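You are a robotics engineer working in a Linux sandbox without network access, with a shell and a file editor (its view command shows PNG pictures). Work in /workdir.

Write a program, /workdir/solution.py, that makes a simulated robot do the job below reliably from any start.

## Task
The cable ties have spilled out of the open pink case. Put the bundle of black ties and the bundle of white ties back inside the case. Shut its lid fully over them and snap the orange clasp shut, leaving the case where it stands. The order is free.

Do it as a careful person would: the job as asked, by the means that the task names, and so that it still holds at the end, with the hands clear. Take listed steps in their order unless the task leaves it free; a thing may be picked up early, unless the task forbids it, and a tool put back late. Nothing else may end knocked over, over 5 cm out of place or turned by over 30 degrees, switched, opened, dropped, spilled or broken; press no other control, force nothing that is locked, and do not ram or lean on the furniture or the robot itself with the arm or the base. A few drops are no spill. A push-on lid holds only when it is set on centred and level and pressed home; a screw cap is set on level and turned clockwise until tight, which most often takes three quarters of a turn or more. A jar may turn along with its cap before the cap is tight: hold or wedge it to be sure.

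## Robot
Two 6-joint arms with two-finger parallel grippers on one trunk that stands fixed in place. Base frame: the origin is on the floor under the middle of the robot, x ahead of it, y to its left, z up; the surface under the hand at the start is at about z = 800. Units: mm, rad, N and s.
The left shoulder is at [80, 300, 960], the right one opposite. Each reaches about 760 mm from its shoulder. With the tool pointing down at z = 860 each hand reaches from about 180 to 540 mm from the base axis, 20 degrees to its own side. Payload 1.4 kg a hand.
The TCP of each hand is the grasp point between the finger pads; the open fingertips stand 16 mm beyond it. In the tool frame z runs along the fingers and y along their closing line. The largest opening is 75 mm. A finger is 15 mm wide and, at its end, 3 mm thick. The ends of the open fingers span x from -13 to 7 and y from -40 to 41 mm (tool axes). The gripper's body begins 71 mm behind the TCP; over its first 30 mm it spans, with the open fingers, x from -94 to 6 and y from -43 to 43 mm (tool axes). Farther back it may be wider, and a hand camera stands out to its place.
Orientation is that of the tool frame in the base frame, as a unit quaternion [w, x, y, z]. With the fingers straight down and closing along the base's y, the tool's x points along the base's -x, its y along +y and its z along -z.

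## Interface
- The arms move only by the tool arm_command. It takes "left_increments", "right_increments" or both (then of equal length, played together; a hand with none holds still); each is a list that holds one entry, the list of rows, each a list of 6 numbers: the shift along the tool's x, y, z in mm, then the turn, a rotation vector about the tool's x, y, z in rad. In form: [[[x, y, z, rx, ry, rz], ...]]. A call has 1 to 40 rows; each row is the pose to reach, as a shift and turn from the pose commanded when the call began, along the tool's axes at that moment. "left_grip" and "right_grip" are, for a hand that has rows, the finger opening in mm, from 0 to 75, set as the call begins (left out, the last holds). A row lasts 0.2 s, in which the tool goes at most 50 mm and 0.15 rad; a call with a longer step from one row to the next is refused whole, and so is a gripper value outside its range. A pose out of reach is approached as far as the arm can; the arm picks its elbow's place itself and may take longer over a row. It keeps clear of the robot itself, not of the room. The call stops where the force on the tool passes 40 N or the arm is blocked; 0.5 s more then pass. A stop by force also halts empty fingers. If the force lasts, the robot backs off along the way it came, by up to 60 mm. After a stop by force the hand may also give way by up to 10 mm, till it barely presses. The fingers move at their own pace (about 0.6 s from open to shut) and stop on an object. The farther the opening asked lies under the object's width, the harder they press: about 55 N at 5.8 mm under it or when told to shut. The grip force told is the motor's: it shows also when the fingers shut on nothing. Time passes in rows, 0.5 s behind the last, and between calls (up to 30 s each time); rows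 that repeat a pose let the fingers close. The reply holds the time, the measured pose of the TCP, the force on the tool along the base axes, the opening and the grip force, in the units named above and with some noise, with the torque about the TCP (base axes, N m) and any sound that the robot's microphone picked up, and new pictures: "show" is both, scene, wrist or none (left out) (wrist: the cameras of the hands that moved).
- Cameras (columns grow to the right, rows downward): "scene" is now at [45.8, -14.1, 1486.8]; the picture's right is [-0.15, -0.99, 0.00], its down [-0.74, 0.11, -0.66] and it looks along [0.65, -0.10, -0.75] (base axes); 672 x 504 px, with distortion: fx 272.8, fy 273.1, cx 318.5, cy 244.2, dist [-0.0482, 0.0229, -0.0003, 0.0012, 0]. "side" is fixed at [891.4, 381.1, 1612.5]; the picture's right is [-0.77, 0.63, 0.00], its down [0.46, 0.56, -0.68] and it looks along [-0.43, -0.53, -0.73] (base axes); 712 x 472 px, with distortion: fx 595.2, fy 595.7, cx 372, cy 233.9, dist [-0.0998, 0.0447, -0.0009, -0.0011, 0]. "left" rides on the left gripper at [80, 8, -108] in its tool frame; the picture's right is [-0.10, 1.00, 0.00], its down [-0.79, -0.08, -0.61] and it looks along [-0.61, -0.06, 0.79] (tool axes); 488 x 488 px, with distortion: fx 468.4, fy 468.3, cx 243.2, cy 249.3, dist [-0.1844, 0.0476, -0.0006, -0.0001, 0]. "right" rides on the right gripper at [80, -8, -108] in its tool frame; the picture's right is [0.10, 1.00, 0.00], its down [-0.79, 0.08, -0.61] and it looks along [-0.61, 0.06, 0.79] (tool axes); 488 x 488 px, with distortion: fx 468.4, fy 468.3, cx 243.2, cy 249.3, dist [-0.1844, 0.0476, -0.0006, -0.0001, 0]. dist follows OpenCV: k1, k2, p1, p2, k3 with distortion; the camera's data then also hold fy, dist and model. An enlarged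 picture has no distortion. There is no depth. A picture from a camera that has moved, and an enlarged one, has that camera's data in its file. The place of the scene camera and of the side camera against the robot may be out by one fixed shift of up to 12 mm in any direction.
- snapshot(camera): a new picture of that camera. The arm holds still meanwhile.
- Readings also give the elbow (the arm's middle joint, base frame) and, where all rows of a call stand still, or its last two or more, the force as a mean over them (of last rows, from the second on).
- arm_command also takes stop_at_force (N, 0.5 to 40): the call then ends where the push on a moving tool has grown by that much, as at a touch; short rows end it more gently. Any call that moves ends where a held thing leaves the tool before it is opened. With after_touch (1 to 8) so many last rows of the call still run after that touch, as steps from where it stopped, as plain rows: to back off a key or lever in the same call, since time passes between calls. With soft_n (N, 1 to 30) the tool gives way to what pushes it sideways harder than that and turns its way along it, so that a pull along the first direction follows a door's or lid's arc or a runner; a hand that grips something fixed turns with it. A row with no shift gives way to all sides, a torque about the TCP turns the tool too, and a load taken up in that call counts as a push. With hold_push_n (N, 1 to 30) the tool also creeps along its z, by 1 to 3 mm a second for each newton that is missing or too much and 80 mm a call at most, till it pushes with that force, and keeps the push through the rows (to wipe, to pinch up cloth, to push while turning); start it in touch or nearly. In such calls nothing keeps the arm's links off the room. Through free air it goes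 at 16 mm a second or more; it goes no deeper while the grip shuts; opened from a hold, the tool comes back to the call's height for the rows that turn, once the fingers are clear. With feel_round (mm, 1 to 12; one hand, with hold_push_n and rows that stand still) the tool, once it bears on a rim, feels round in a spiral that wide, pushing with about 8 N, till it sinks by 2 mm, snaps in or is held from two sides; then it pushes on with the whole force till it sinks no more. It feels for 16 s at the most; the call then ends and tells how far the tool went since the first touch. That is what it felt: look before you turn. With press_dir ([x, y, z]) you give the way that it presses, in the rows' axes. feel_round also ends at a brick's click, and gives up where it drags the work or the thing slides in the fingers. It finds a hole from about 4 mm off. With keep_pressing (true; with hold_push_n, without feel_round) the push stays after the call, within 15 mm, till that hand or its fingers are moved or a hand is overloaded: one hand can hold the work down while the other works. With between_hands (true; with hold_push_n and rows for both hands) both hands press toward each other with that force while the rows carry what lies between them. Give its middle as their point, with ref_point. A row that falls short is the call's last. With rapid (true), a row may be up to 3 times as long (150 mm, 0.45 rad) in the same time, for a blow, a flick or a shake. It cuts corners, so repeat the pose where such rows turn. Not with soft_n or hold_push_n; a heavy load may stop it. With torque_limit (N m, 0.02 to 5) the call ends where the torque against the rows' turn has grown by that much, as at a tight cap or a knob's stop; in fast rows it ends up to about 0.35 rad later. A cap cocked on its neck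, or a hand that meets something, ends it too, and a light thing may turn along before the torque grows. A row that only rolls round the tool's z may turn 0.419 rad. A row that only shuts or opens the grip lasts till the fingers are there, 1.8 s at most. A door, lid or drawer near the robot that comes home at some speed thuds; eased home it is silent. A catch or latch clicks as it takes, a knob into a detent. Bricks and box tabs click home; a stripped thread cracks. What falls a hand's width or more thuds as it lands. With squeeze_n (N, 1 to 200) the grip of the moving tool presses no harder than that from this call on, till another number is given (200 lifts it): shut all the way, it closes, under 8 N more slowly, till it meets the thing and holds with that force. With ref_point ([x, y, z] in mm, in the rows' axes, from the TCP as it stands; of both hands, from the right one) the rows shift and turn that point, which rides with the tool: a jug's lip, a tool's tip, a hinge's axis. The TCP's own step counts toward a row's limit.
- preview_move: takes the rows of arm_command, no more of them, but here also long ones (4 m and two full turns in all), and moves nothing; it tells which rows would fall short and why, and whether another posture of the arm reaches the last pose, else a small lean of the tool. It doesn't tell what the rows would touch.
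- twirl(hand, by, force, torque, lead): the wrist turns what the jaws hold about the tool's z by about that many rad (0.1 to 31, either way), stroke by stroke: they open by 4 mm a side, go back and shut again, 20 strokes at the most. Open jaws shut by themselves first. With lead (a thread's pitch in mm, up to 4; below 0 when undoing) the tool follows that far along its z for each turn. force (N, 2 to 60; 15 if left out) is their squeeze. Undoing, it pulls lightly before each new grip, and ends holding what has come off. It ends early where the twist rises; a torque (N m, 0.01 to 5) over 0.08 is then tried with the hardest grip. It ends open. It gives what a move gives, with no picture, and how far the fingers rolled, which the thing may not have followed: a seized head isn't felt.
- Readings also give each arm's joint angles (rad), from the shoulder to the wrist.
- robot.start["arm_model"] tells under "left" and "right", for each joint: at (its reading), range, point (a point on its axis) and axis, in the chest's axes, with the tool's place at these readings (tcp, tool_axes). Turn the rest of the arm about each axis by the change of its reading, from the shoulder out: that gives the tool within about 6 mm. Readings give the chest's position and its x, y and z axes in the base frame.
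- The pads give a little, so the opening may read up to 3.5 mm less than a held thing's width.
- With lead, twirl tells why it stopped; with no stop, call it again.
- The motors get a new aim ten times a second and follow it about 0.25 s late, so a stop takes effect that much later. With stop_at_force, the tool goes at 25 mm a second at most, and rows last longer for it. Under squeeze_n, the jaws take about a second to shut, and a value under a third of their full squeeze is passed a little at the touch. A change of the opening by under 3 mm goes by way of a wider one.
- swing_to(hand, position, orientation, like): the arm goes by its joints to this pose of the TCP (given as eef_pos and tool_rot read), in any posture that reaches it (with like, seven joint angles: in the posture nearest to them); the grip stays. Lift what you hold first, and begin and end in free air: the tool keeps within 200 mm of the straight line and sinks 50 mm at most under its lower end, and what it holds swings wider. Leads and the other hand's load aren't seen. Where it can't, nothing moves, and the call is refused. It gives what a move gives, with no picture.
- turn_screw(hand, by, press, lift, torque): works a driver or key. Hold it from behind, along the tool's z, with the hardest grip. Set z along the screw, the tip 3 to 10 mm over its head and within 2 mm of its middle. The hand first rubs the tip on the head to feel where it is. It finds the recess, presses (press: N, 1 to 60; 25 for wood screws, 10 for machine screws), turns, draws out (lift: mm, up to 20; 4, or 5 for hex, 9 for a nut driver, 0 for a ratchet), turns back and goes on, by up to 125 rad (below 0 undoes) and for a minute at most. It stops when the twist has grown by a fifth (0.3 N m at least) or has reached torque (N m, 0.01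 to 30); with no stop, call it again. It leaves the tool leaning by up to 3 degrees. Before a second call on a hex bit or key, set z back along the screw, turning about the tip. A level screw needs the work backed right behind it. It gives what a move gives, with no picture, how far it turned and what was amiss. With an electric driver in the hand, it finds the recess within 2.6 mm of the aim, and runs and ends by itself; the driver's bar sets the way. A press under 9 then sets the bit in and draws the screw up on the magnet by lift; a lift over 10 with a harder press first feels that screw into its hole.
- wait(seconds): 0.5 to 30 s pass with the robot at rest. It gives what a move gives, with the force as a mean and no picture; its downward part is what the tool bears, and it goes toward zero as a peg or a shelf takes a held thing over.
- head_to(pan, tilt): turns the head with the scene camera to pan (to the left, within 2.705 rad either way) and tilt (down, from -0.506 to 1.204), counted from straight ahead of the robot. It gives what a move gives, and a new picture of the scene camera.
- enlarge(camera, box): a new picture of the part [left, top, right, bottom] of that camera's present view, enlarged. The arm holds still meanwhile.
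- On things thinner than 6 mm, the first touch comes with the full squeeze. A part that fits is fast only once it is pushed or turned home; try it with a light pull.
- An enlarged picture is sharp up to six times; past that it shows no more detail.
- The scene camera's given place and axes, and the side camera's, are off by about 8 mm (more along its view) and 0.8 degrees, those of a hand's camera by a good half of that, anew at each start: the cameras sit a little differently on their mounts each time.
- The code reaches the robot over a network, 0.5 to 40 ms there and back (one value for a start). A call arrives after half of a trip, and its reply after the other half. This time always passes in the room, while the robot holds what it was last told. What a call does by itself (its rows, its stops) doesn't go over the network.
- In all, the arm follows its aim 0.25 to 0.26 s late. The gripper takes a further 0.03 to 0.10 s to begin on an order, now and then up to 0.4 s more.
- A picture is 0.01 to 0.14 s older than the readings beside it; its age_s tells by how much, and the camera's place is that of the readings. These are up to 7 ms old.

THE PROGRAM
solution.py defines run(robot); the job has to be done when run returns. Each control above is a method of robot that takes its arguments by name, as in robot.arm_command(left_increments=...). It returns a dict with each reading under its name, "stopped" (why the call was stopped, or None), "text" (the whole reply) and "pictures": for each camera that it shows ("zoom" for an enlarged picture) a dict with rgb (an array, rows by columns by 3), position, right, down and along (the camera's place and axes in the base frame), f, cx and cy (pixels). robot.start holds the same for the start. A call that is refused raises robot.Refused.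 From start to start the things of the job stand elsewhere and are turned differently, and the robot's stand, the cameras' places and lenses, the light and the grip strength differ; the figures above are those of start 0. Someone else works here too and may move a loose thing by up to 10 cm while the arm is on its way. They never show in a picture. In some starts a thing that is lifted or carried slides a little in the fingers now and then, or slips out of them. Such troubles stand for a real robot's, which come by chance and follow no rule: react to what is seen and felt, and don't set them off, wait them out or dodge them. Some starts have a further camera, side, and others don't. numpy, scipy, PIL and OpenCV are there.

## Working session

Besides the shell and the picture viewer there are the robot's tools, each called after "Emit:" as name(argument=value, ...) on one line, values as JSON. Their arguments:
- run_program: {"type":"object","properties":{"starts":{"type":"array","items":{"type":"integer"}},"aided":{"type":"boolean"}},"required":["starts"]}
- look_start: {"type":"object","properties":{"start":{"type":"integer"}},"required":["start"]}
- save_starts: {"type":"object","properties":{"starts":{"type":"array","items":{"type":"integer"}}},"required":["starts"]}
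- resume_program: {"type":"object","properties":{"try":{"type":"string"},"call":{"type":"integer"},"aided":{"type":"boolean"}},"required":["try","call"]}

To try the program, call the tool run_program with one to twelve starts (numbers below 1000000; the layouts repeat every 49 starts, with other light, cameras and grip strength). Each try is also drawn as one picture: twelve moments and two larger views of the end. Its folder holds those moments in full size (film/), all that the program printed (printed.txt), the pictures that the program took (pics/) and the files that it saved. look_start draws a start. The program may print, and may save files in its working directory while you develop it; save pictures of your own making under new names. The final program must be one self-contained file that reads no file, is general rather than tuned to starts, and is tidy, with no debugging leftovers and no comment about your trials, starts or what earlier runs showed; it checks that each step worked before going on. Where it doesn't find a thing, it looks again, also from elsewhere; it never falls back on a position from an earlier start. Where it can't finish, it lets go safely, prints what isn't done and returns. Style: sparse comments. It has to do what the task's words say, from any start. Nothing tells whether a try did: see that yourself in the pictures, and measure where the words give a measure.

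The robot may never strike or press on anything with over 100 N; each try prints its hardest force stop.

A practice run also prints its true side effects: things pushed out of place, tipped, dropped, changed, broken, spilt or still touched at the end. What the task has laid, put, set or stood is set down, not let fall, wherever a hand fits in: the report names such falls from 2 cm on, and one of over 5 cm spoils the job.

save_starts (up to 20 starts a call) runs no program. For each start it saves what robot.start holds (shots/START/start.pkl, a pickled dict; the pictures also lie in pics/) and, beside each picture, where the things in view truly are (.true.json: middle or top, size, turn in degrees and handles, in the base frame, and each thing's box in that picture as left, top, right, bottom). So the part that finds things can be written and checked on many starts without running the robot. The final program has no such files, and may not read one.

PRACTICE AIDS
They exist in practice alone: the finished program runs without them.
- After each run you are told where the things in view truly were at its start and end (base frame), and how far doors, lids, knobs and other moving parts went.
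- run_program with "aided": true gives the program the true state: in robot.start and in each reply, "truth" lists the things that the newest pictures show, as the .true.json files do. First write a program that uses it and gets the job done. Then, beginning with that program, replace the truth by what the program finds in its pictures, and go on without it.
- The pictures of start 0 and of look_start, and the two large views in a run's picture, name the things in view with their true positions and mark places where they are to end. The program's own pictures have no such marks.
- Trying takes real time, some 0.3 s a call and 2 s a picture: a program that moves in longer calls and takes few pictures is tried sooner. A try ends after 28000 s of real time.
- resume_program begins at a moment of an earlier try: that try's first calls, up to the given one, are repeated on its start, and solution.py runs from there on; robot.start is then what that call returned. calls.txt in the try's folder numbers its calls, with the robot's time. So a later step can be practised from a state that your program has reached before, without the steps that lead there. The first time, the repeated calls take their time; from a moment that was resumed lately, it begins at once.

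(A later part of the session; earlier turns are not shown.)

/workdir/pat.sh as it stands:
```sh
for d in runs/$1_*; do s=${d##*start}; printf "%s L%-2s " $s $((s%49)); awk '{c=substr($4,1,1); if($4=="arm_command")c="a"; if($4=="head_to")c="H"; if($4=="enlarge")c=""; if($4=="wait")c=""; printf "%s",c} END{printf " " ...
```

Emit:
run_program(starts=[274,278,280,281,283,285,288,289])

```text
start 274: the program ran to its end; ended at 275 s after 134 calls; force stops 0; side effects: none; picture: runs/066_start274/film.png
truly, at the start (base frame, mm): black cable tie bundle middle [391.0, 233.0, 806.0], turned -3.0 degrees; pink case middle [524.0, 14.0, 818.0], turned -90.0 degrees; white cable tie bundle middle [623.0, 266.0, 806.0], turned -42.0 degrees; pink case lid middle [607.0, 13.0, 889.0], turned to 110.0 degrees (shut 0.0, open 110.0); orange case clasp middle [524.0, -98.0, 815.0], turned to 70.0 degrees (shut 0.0, open 70.0); wound stator middle [375.0, -372.0, 824.0], turned 179.0 degrees; wound stator middle [420.0, -279.0, 824.0], turned 178.0 degrees; wound stator middle [419.0, -371.0, 861.0], turned -88.0 degrees; wound stator middle [464.0, -280.0, 861.0], turned -92.0 degrees; wound stator middle [463.0, -372.0, 898.0], turned -180.0 degrees; wound stator middle [335.0, -464.0, 824.0], turned -88.0 degrees; wound stator middle [379.0, -464.0, 861.0], turned 179.0 degrees; wound stator middle [463.0, -372.0, 824.0], turned 179.0 degrees; green pen middle [342.0, 468.0, 804.0], turned -110.0 degrees; wound stator middle [422.0, -463.0, 898.0], turned 179.0 degrees; wound stator middle [508.0, -279.0, 898.0], turned 179.0 degrees
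truly, at the end (base frame, mm): black cable tie bundle middle [506.0, 13.0, 810.0], turned 94.0 degrees; pink case middle [524.0, 14.0, 818.0], turned -90.0 degrees; white cable tie bundle middle [546.0, 13.0, 810.0], turned -89.0 degrees; pink case lid middle [523.0, 13.0, 841.0], turned to -0.0 degrees (shut 0.0, open 110.0); orange case clasp middle [524.0, -90.0, 829.0], turned to 0.0 degrees (shut 0.0, open 70.0); wound stator middle [422.0, -463.0, 898.0], turned 179.0 degrees; wound stator middle [379.0, -464.0, 861.0], turned 179.0 degrees; wound stator middle [466.0, -465.0, 935.0], turned 178.0 degrees; wound stator middle [408.0, -556.0, 898.0], turned 180.0 degrees; wound stator middle [335.0, -464.0, 824.0], turned -88.0 degrees; wound stator middle [364.0, -555.0, 861.0], turned -179.0 degrees; wound stator middle [452.0, -556.0, 935.0], turned -90.0 degrees; wound stator middle [509.0, -464.0, 972.0], turned 180.0 degrees; wound stator middle [419.0, -371.0, 861.0], turned -88.0 degrees; wound stator middle [463.0, -372.0, 898.0], turned -180.0 degrees; wound stator middle [320.0, -557.0, 824.0], turned 179.0 degrees
truly, parts that move: pink case lid turns from 0 (shut) to 110 (open) degrees: 110 at the start, -0 to 110 on the way, -0 at the end; orange case clasp turns from 0 (shut) to 70 (open) degrees: 70 at the start, 0 to 70 on the way, 0 at the end; black-grip vice lever turns from 0 (shut) to 100 (open) degrees: 0 at the start, 0 to 0 on the way, 0 at the end

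start 278: the program ran to its end; ended at 427 s after 167 calls; force stops 0; side effects: none; picture: runs/066_start278/film.png
truly, at the start (base frame, mm): black cable tie bundle middle [502.0, -7.0, 806.0], turned -85.0 degrees; pink case middle [650.0, -166.0, 818.0], turned -15.0 degrees; white cable tie bundle middle [611.0, -17.0, 806.0], turned 38.0 degrees; pink case lid middle [672.0, -86.0, 889.0], turned to 110.0 degrees (shut 0.0, open 110.0); orange case clasp middle [759.0, -194.0, 815.0], turned to 70.0 degrees (shut 0.0, open 70.0); wound stator middle [470.0, -329.0, 824.0], turned 178.0 degrees; green pen middle [392.0, 238.0, 804.0], turned -110.0 degrees; wound stator middle [514.0, -330.0, 861.0], turned -92.0 degrees; wound stator middle [425.0, -422.0, 824.0], turned 179.0 degrees; wound stator middle [469.0, -421.0, 861.0], turned -88.0 degrees; wound stator middle [558.0, -329.0, 898.0], turned 179.0 degrees; wound stator middle [513.0, -422.0, 898.0], turned -180.0 degrees; wound stator middle [513.0, -422.0, 824.0], turned 179.0 degrees; wound stator middle [557.0, -423.0, 861.0], turned 178.0 degrees; wound stator middle [557.0, -421.0, 935.0], turned 179.0 degrees; wound stator middle [602.0, -329.0, 861.0], turned 179.0 degrees
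truly, at the end (base frame, mm): black cable tie bundle middle [658.0, -148.0, 810.0], turned 166.0 degrees; pink case middle [643.0, -165.0, 818.0], turned -18.0 degrees; white cable tie bundle middle [623.0, -180.0, 817.0], turned -19.0 degrees; pink case lid middle [643.0, -166.0, 841.0], turned to -0.0 degrees (shut 0.0, open 110.0); orange case clasp middle [742.0, -197.0, 829.0], turned to 0.0 degrees (shut 0.0, open 70.0); wound stator middle [429.0, -514.0, 861.0], turned 179.0 degrees; wound stator middle [472.0, -513.0, 898.0], turned 179.0 degrees; wound stator middle [385.0, -514.0, 824.0], turned -88.0 degrees; wound stator middle [469.0, -421.0, 861.0], turned -88.0 degrees; wound stator middle [425.0, -422.0, 824.0], turned 179.0 degrees; wound stator middle [516.0, -515.0, 935.0], turned 178.0 degrees; wound stator middle [513.0, -422.0, 898.0], turned -180.0 degrees; wound stator middle [414.0, -605.0, 861.0], turned -179.0 degrees; wound stator middle [458.0, -606.0, 898.0], turned 180.0 degrees; wound stator middle [370.0, -607.0, 824.0], turned 179.0 degrees; wound stator middle [559.0, -514.0, 972.0], turned 180.0 degrees
truly, parts that move: pink case lid turns from 0 (shut) to 110 (open) degrees: 110 at the start, -0 to 110 on the way, -0 at the end; orange case clasp turns from 0 (shut) to 70 (open) degrees: 70 at the start, 0 to 70 on the way, 0 at the end; black-grip vice lever turns from 0 (shut) to 100 (open) degrees: 0 at the start, 0 to 0 on the way, 0 at the end

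start 280: the program ran to its end; ended at 312 s after 132 calls; force stops 0; side effects: none; picture: runs/066_start280/film.png
truly, at the start (base frame, mm): black cable tie bundle middle [375.0, 19.0, 806.0], turned -179.0 degrees; pink case middle [523.0, -136.0, 818.0], turned -88.0 degrees; white cable tie bundle middle [610.0, 66.0, 806.0], turned -180.0 degrees; pink case lid middle [606.0, -134.0, 889.0], turned to 110.0 degrees (shut 0.0, open 110.0); orange case clasp middle [527.0, -248.0, 815.0], turned to 70.0 degrees (shut 0.0, open 70.0); green pen middle [359.0, 292.0, 804.0], turned -110.0 degrees; wound stator middle [470.0, -329.0, 824.0], turned 178.0 degrees; wound stator middle [514.0, -330.0, 861.0], turned -92.0 degrees; wound stator middle [425.0, -422.0, 824.0], turned 179.0 degrees; wound stator middle [469.0, -421.0, 861.0], turned -88.0 degrees; wound stator middle [558.0, -329.0, 898.0], turned 179.0 degrees; wound stator middle [513.0, -422.0, 898.0], turned -180.0 degrees; wound stator middle [558.0, -330.0, 824.0], turned -89.0 degrees; wound stator middle [513.0, -422.0, 824.0], turned 179.0 degrees; wound stator middle [557.0, -423.0, 861.0], turned 178.0 degrees; wound stator middle [557.0, -421.0, 935.0], turned 179.0 degrees
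truly, at the end (base frame, mm): black cable tie bundle middle [553.0, -137.0, 810.0], turned 93.0 degrees; pink case middle [532.0, -132.0, 818.0], turned -86.0 degrees; white cable tie bundle middle [551.0, -129.0, 822.0], turned 109.0 degrees; pink case lid middle [531.0, -132.0, 841.0], turned to -0.0 degrees (shut 0.0, open 110.0); orange case clasp middle [539.0, -236.0, 829.0], turned to 0.3 degrees (shut 0.0, open 70.0); wound stator middle [429.0, -514.0, 861.0], turned 179.0 degrees; wound stator middle [472.0, -513.0, 898.0], turned 179.0 degrees; wound stator middle [385.0, -514.0, 824.0], turned -88.0 degrees; wound stator middle [469.0, -421.0, 861.0], turned -88.0 degrees; wound stator middle [516.0, -515.0, 935.0], turned 178.0 degrees; wound stator middle [425.0, -422.0, 824.0], turned 179.0 degrees; wound stator middle [513.0, -422.0, 898.0], turned -180.0 degrees; wound stator middle [414.0, -605.0, 861.0], turned -179.0 degrees; wound stator middle [458.0, -606.0, 898.0], turned 180.0 degrees; wound stator middle [370.0, -607.0, 824.0], turned 179.0 degrees; green pen middle [359.0, 292.0, 804.0], turned -110.0 degrees
truly, parts that move: pink case lid turns from 0 (shut) to 110 (open) degrees: 110 at the start, -0 to 110 on the way, -0 at the end; orange case clasp turns from 0 (shut) to 70 (open) degrees: 70 at the start, 0.3 to 70 on the way, 0.3 at the end; black-grip vice lever turns from 0 (shut) to 100 (open) degrees: 0 at the start, 0 to 0 on the way, 0 at the end

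start 281: the program ran to its end; ended at 298 s after 143 calls; force stops 0; side effects: none; picture: runs/066_start281/film.png
truly, at the start (base frame, mm): black cable tie bundle middle [465.0, 74.0, 806.0], turned -123.0 degrees; pink case middle [653.0, -21.0, 818.0], turned 169.0 degrees; white cable tie bundle middle [696.0, 135.0, 806.0], turned -49.0 degrees; pink case lid middle [637.0, -102.0, 889.0], turned to 110.0 degrees (shut 0.0, open 110.0); orange case clasp middle [542.0, 0.0, 815.0], turned to 70.0 degrees (shut 0.0, open 70.0); wound stator middle [375.0, -322.0, 824.0], turned 179.0 degrees; green pen middle [342.0, 339.0, 804.0], turned -110.0 degrees; wound stator middle [419.0, -321.0, 861.0], turned -88.0 degrees; wound stator middle [335.0, -414.0, 824.0], turned -88.0 degrees; wound stator middle [379.0, -414.0, 861.0], turned 179.0 degrees; wound stator middle [420.0, -229.0, 824.0], turned 178.0 degrees; wound stator middle [463.0, -322.0, 898.0], turned -180.0 degrees; wound stator middle [422.0, -413.0, 898.0], turned 179.0 degrees; wound stator middle [463.0, -322.0, 824.0], turned 179.0 degrees; wound stator middle [464.0, -230.0, 861.0], turned -92.0 degrees; wound stator middle [466.0, -415.0, 861.0], turned -178.0 degrees
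truly, at the end (base frame, mm): black cable tie bundle middle [676.0, -4.0, 810.0], turned 177.0 degrees; pink case middle [673.0, -28.0, 818.0], turned 172.0 degrees; white cable tie bundle middle [669.0, -51.0, 810.0], turned -11.0 degrees; pink case lid middle [673.0, -28.0, 841.0], turned to -0.0 degrees (shut 0.0, open 110.0); orange case clasp middle [570.0, -13.0, 829.0], turned to 0.0 degrees (shut 0.0, open 70.0); wound stator middle [408.0, -506.0, 898.0], turned 180.0 degrees; wound stator middle [422.0, -413.0, 898.0], turned 179.0 degrees; wound stator middle [364.0, -505.0, 861.0], turned -179.0 degrees; wound stator middle [379.0, -414.0, 861.0], turned 179.0 degrees; wound stator middle [452.0, -506.0, 935.0], turned -90.0 degrees; wound stator middle [466.0, -415.0, 935.0], turned 178.0 degrees; wound stator middle [335.0, -414.0, 824.0], turned -88.0 degrees; wound stator middle [320.0, -507.0, 824.0], turned 179.0 degrees; wound stator middle [496.0, -507.0, 972.0], turned -90.0 degrees; wound stator middle [509.0, -414.0, 972.0], turned 180.0 degrees; green pen middle [342.0, 339.0, 804.0], turned -110.0 degrees
truly, parts that move: pink case lid turns from 0 (shut) to 110 (open) degrees: 110 at the start, -0 to 110 on the way, -0 at the end; orange case clasp turns from 0 (shut) to 70 (open) degrees: 70 at the start, 0 to 70 on the way, 0 at the end; black-grip vice lever turns from 0 (shut) to 100 (open) degrees: 0 at the start, 0 to 0 on the way, 0 at the end

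start 283: the program ran to its end; ended at 269 s after 126 calls; force stops 0; side effects: none; picture: runs/066_start283/film.png
truly, at the start (base frame, mm): black cable tie bundle middle [374.0, 176.0, 806.0], turned 36.0 degrees; pink case middle [524.0, 2.0, 818.0], turned 109.0 degrees; white cable tie bundle middle [727.0, 148.0, 806.0], turned 69.0 degrees; pink case lid middle [445.0, -23.0, 889.0], turned to 110.0 degrees (shut 0.0, open 110.0); orange case clasp middle [488.0, 109.0, 815.0], turned to 70.0 degrees (shut 0.0, open 70.0); wound stator middle [420.0, -329.0, 824.0], turned 178.0 degrees; wound stator middle [464.0, -330.0, 861.0], turned -92.0 degrees; wound stator middle [508.0, -329.0, 898.0], turned 179.0 degrees; wound stator middle [419.0, -421.0, 861.0], turned -88.0 degrees; wound stator middle [508.0, -330.0, 824.0], turned -89.0 degrees; green pen middle [342.0, 379.0, 804.0], turned -110.0 degrees; wound stator middle [375.0, -422.0, 824.0], turned 179.0 degrees; wound stator middle [463.0, -422.0, 898.0], turned -180.0 degrees; wound stator middle [463.0, -422.0, 824.0], turned 179.0 degrees; wound stator middle [552.0, -329.0, 861.0], turned 179.0 degrees; wound stator middle [507.0, -423.0, 861.0], turned 178.0 degrees
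truly, at the end (base frame, mm): black cable tie bundle middle [552.0, 4.0, 810.0], turned 107.0 degrees; pink case middle [528.0, 0.0, 818.0], turned 108.0 degrees; white cable tie bundle middle [513.0, -5.0, 810.0], turned 107.0 degrees; pink case lid middle [528.0, 1.0, 841.0], turned to -0.0 degrees (shut 0.0, open 110.0); orange case clasp middle [495.0, 99.0, 829.0], turned to 0.0 degrees (shut 0.0, open 70.0); wound stator middle [422.0, -513.0, 898.0], turned 179.0 degrees; wound stator middle [379.0, -514.0, 861.0], turned 179.0 degrees; wound stator middle [466.0, -515.0, 935.0], turned 178.0 degrees; wound stator middle [419.0, -421.0, 861.0], turned -88.0 degrees; wound stator middle [463.0, -422.0, 898.0], turned -180.0 degrees; wound stator middle [335.0, -514.0, 824.0], turned -88.0 degrees; wound stator middle [375.0, -422.0, 824.0], turned 179.0 degrees; wound stator middle [507.0, -421.0, 935.0], turned 179.0 degrees; wound stator middle [509.0, -514.0, 972.0], turned 180.0 degrees; green pen middle [342.0, 379.0, 804.0], turned -110.0 degrees; wound stator middle [408.0, -606.0, 898.0], turned 180.0 degrees
truly, parts that move: pink case lid turns from 0 (shut) to 110 (open) degrees: 110 at the start, -0 to 110 on the way, -0 at the end; orange case clasp turns from 0 (shut) to 70 (open) degrees: 70 at the start, 0 to 70 on the way, 0 at the end; black-grip vice lever turns from 0 (shut) to 100 (open) degrees: 0 at the start, 0 to 0 on the way, 0 at the end; black-grip vice jaw slides from -14 (shut) to 2 (open) mm: -0 at the start, -0 to -0 on the way, -0 at the end

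start 285: the program ran to its end; ended at 637 s after 255 calls; force stops 0; side effects: none; picture: runs/066_start285/film.png
truly, at the start (base frame, mm): black cable tie bundle middle [328.0, -88.0, 806.0], turned 125.0 degrees; pink case middle [625.0, -212.0, 818.0], turned 29.0 degrees; white cable tie bundle middle [647.0, -34.0, 806.0], turned -93.0 degrees; pink case lid middle [585.0, -140.0, 889.0], turned to 110.0 degrees (shut 0.0, open 110.0); orange case clasp middle [723.0, -157.0, 815.0], turned to 70.0 degrees (shut 0.0, open 70.0); wound stator middle [370.0, -379.0, 824.0], turned 178.0 degrees; wound stator middle [414.0, -380.0, 861.0], turned -92.0 degrees; wound stator middle [458.0, -379.0, 898.0], turned 179.0 degrees; green pen middle [292.0, 185.0, 804.0], turned -110.0 degrees; wound stator middle [458.0, -380.0, 824.0], turned -89.0 degrees; wound stator middle [325.0, -472.0, 824.0], turned 179.0 degrees; wound stator middle [369.0, -471.0, 861.0], turned -88.0 degrees; wound stator middle [413.0, -472.0, 898.0], turned -180.0 degrees; wound stator middle [413.0, -472.0, 824.0], turned 179.0 degrees; wound stator middle [502.0, -379.0, 861.0], turned 179.0 degrees; wound stator middle [502.0, -381.0, 935.0], turned 180.0 degrees
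truly, at the end (base frame, mm): black cable tie bundle middle [635.0, -235.0, 810.0], turned 27.0 degrees; pink case middle [618.0, -216.0, 818.0], turned 29.0 degrees; white cable tie bundle middle [618.0, -199.0, 810.0], turned -148.0 degrees; pink case lid middle [619.0, -216.0, 841.0], turned to -0.0 degrees (shut 0.0, open 110.0); orange case clasp middle [709.0, -165.0, 829.0], turned to 0.0 degrees (shut 0.0, open 70.0); wound stator middle [413.0, -472.0, 898.0], turned -180.0 degrees; wound stator middle [369.0, -471.0, 861.0], turned -88.0 degrees; wound stator middle [457.0, -471.0, 935.0], turned 179.0 degrees; wound stator middle [372.0, -563.0, 898.0], turned 179.0 degrees; wound stator middle [416.0, -565.0, 935.0], turned 178.0 degrees; wound stator middle [325.0, -472.0, 824.0], turned 179.0 degrees; wound stator middle [329.0, -564.0, 861.0], turned 179.0 degrees; wound stator middle [414.0, -380.0, 861.0], turned -92.0 degrees; wound stator middle [459.0, -564.0, 972.0], turned 180.0 degrees; wound stator middle [501.0, -471.0, 972.0], turned 179.0 degrees; wound stator middle [458.0, -379.0, 898.0], turned 179.0 degrees
truly, parts that move: pink case lid turns from 0 (shut) to 110 (open) degrees: 110 at the start, -0 to 110 on the way, -0 at the end; orange case clasp turns from 0 (shut) to 70 (open) degrees: 70 at the start, 0 to 70 on the way, 0 at the end; black-grip vice lever turns from 0 (shut) to 100 (open) degrees: 0 at the start, 0 to 0 on the way, 0 at the end; black-grip vice jaw slides from -14 (shut) to 2 (open) mm: -0 at the start, -0 to -0 on the way, -0 at the end

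start 288: the program ran to its end; ended at 343 s after 145 calls; force stops 0; side effects: none; picture: runs/066_start288/film.png
truly, at the start (base frame, mm): black cable tie bundle middle [324.0, 48.0, 806.0], turned 12.0 degrees; pink case middle [598.0, -207.0, 818.0], turned 7.0 degrees; white cable tie bundle middle [732.0, -56.0, 806.0], turned -69.0 degrees; pink case lid middle [590.0, -125.0, 889.0], turned to 110.0 degrees (shut 0.0, open 110.0); orange case clasp middle [710.0, -194.0, 815.0], turned to 70.0 degrees (shut 0.0, open 70.0); wound stator middle [420.0, -329.0, 824.0], turned 178.0 degrees; wound stator middle [464.0, -330.0, 861.0], turned -92.0 degrees; wound stator middle [508.0, -329.0, 898.0], turned 179.0 degrees; wound stator middle [419.0, -421.0, 861.0], turned -88.0 degrees; wound stator middle [508.0, -330.0, 824.0], turned -89.0 degrees; wound stator middle [375.0, -422.0, 824.0], turned 179.0 degrees; wound stator middle [463.0, -422.0, 898.0], turned -180.0 degrees; wound stator middle [463.0, -422.0, 824.0], turned 179.0 degrees; green pen middle [342.0, 178.0, 804.0], turned -110.0 degrees; wound stator middle [552.0, -329.0, 861.0], turned 179.0 degrees; wound stator middle [552.0, -331.0, 935.0], turned 180.0 degrees
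truly, at the end (base frame, mm): black cable tie bundle middle [608.0, -235.0, 810.0], turned 8.0 degrees; pink case middle [598.0, -208.0, 818.0], turned 5.0 degrees; white cable tie bundle middle [599.0, -187.0, 810.0], turned 12.0 degrees; pink case lid middle [599.0, -208.0, 841.0], turned to -0.0 degrees (shut 0.0, open 110.0); orange case clasp middle [702.0, -198.0, 829.0], turned to 0.0 degrees (shut 0.0, open 70.0); wound stator middle [422.0, -513.0, 898.0], turned 179.0 degrees; wound stator middle [379.0, -514.0, 861.0], turned 179.0 degrees; wound stator middle [466.0, -515.0, 935.0], turned 178.0 degrees; wound stator middle [419.0, -421.0, 861.0], turned -88.0 degrees; wound stator middle [335.0, -514.0, 824.0], turned -88.0 degrees; wound stator middle [463.0, -422.0, 898.0], turned -180.0 degrees; wound stator middle [375.0, -422.0, 824.0], turned 179.0 degrees; wound stator middle [509.0, -514.0, 972.0], turned 180.0 degrees; wound stator middle [408.0, -606.0, 898.0], turned 180.0 degrees; wound stator middle [507.0, -421.0, 935.0], turned 179.0 degrees; wound stator middle [364.0, -605.0, 861.0], turned -179.0 degrees
truly, parts that move: pink case lid turns from 0 (shut) to 110 (open) degrees: 110 at the start, -0 to 110 on the way, -0 at the end; orange case clasp turns from 0 (shut) to 70 (open) degrees: 70 at the start, 0 to 70 on the way, 0 at the end; black-grip vice lever turns from 0 (shut) to 100 (open) degrees: 0 at the start, 0 to 0 on the way, 0 at the end; black-grip vice jaw slides from -14 (shut) to 2 (open) mm: -0 at the start, -0 to -0 on the way, -0 at the end

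start 289: the program ran to its end; ended at 377 s after 163 calls; force stops 0; side effects: none; picture: runs/066_start289/film.png
truly, at the start (base frame, mm): black cable tie bundle middle [361.0, 3.0, 806.0], turned 26.0 degrees; pink case middle [623.0, -175.0, 818.0], turned -13.0 degrees; white cable tie bundle middle [647.0, 5.0, 806.0], turned -119.0 degrees; pink case lid middle [642.0, -95.0, 889.0], turned to 110.0 degrees (shut 0.0, open 110.0); orange case clasp middle [733.0, -200.0, 815.0], turned to 70.0 degrees (shut 0.0, open 70.0); wound stator middle [370.0, -329.0, 824.0], turned 178.0 degrees; wound stator middle [414.0, -330.0, 861.0], turned -92.0 degrees; wound stator middle [325.0, -422.0, 824.0], turned 179.0 degrees; wound stator middle [369.0, -421.0, 861.0], turned -88.0 degrees; wound stator middle [458.0, -329.0, 898.0], turned 179.0 degrees; green pen middle [292.0, 208.0, 804.0], turned -110.0 degrees; wound stator middle [413.0, -422.0, 898.0], turned -180.0 degrees; wound stator middle [458.0, -330.0, 824.0], turned -89.0 degrees; wound stator middle [413.0, -422.0, 824.0], turned 179.0 degrees; wound stator middle [457.0, -423.0, 861.0], turned 178.0 degrees; wound stator middle [457.0, -421.0, 935.0], turned 179.0 degrees
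truly, at the end (base frame, mm): black cable tie bundle middle [621.0, -129.0, 810.0], turned -10.0 degrees; pink case middle [617.0, -166.0, 818.0], turned -11.0 degrees; white cable tie bundle middle [624.0, -160.0, 817.0], turned 172.0 degrees; pink case lid middle [618.0, -167.0, 841.0], turned to -0.0 degrees (shut 0.0, open 110.0); orange case clasp middle [719.0, -186.0, 829.0], turned to 0.0 degrees (shut 0.0, open 70.0); wound stator middle [372.0, -513.0, 898.0], turned 179.0 degrees; wound stator middle [416.0, -515.0, 935.0], turned 178.0 degrees; wound stator middle [413.0, -422.0, 898.0], turned -180.0 degrees; wound stator middle [329.0, -514.0, 861.0], turned 179.0 degrees; wound stator middle [459.0, -514.0, 972.0], turned 180.0 degrees; wound stator middle [369.0, -421.0, 861.0], turned -88.0 degrees; wound stator middle [457.0, -421.0, 935.0], turned 179.0 degrees; wound stator middle [325.0, -422.0, 824.0], turned 179.0 degrees; wound stator middle [285.0, -514.0, 824.0], turned -88.0 degrees; wound stator middle [402.0, -606.0, 935.0], turned -90.0 degrees; wound stator middle [501.0, -421.0, 972.0], turned 179.0 degrees
truly, parts that move: pink case lid turns from 0 (shut) to 110 (open) degrees: 110 at the start, -0 to 110 on the way, -0 at the end; orange case clasp turns from 0 (shut) to 70 (open) degrees: 70 at the start, 0 to 70 on the way, 0 at the end; black-grip vice lever turns from 0 (shut) to 100 (open) degrees: 0 at the start, 0 to 0 on the way, 0 at the end; black-grip vice jaw slides from -14 (shut) to 2 (open) mm: -0 at the start, -0 to -0 on the way, -0 at the end
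```

```bash
cd /workdir && bash pat.sh 066; cat runs/06[1236]_*/printed.txt | wc -c; cmp solution.py old/final4.py && cmp solution.py runs/066_start285/solution.py && echo same
```

```text
274 L29 2H1s1s1s1s71s1s6s2s1s1s1s2H1s1s73s1s72s1H7H7s71s73s3H 
278 L33 2H1s1s1s1s6s1s71s1s1s2H1s1s71H1s1s1s73s1s71s1H7H7H72H1s1s5s73s3H6H 
280 L35 2H1s1s1s1s7s1s6s2s1s2s1s71s1s5s1H7H71s6s7s7s7s3H 
281 L36 2H1s1s1s1s6s1s72s2s1s1s1s73s1s72s1H7H72s71s6s7s72s3H 
283 L38 2H1s1s1s1s73s1s71s2s1s1s71H1s1s73s1s7s1H7H7s7s3H 
285 L40 2H1s1s1s1s6s1s5s2s1s2s6H1s1s73s1s6s1H7H7H73H71s71s71s71s72s3H71H72s71s73s7s7s3H7H7H 
288 L43 2H1s1s1s1s7s1s72s2s1s1s71H1s1s7s1s7s1H7H73H71s6s3H73H 
289 L44 2H1s1s1s1s72s1s6s2s1s1s71H1s1s2H1s1s73s1s71s1H7H72H73s73s3H73H 
0
same
```

View /workdir/runs/066_start285/film.png

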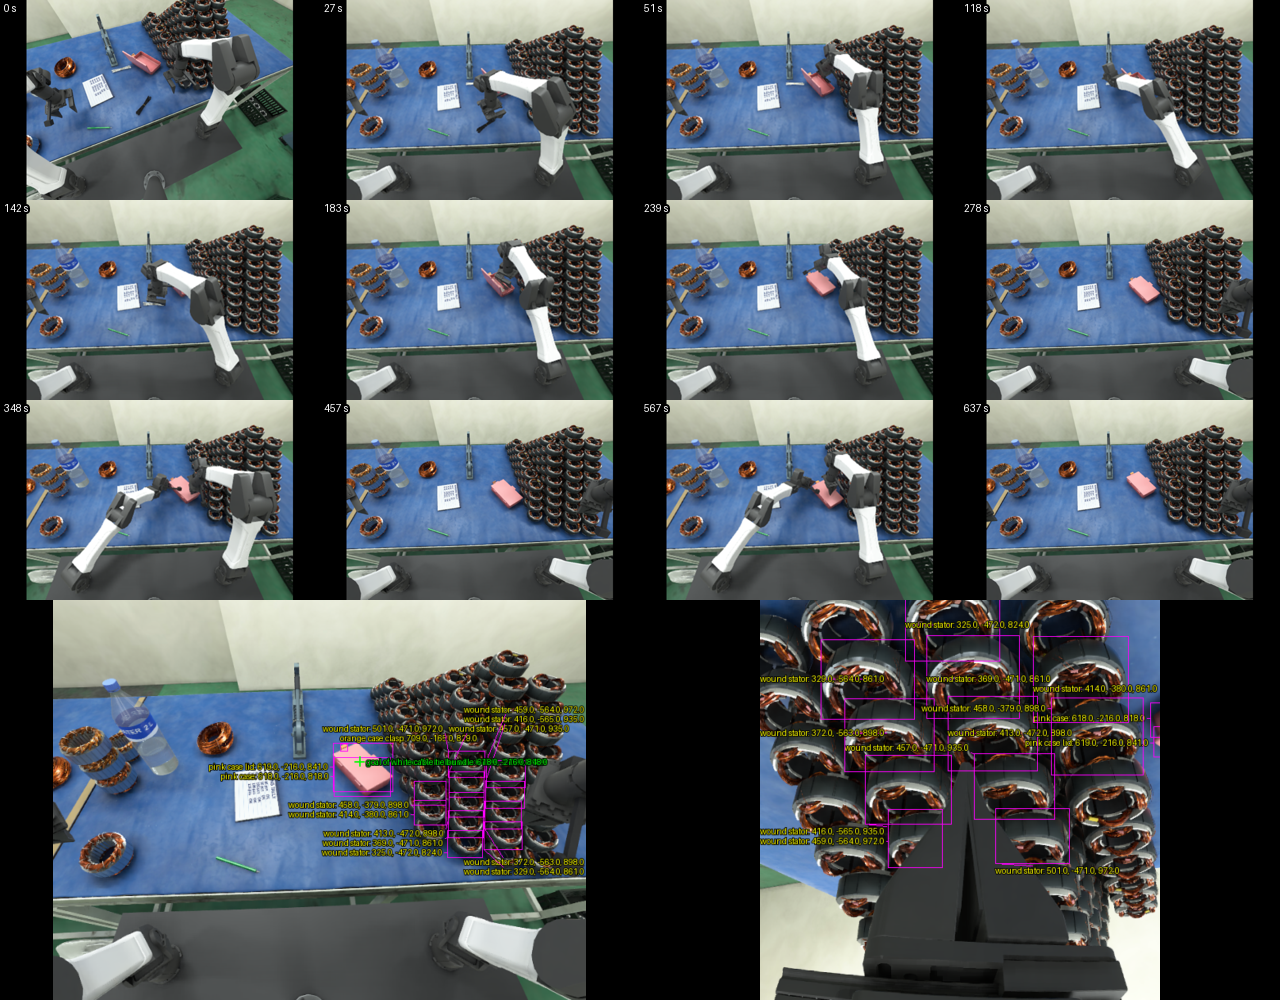

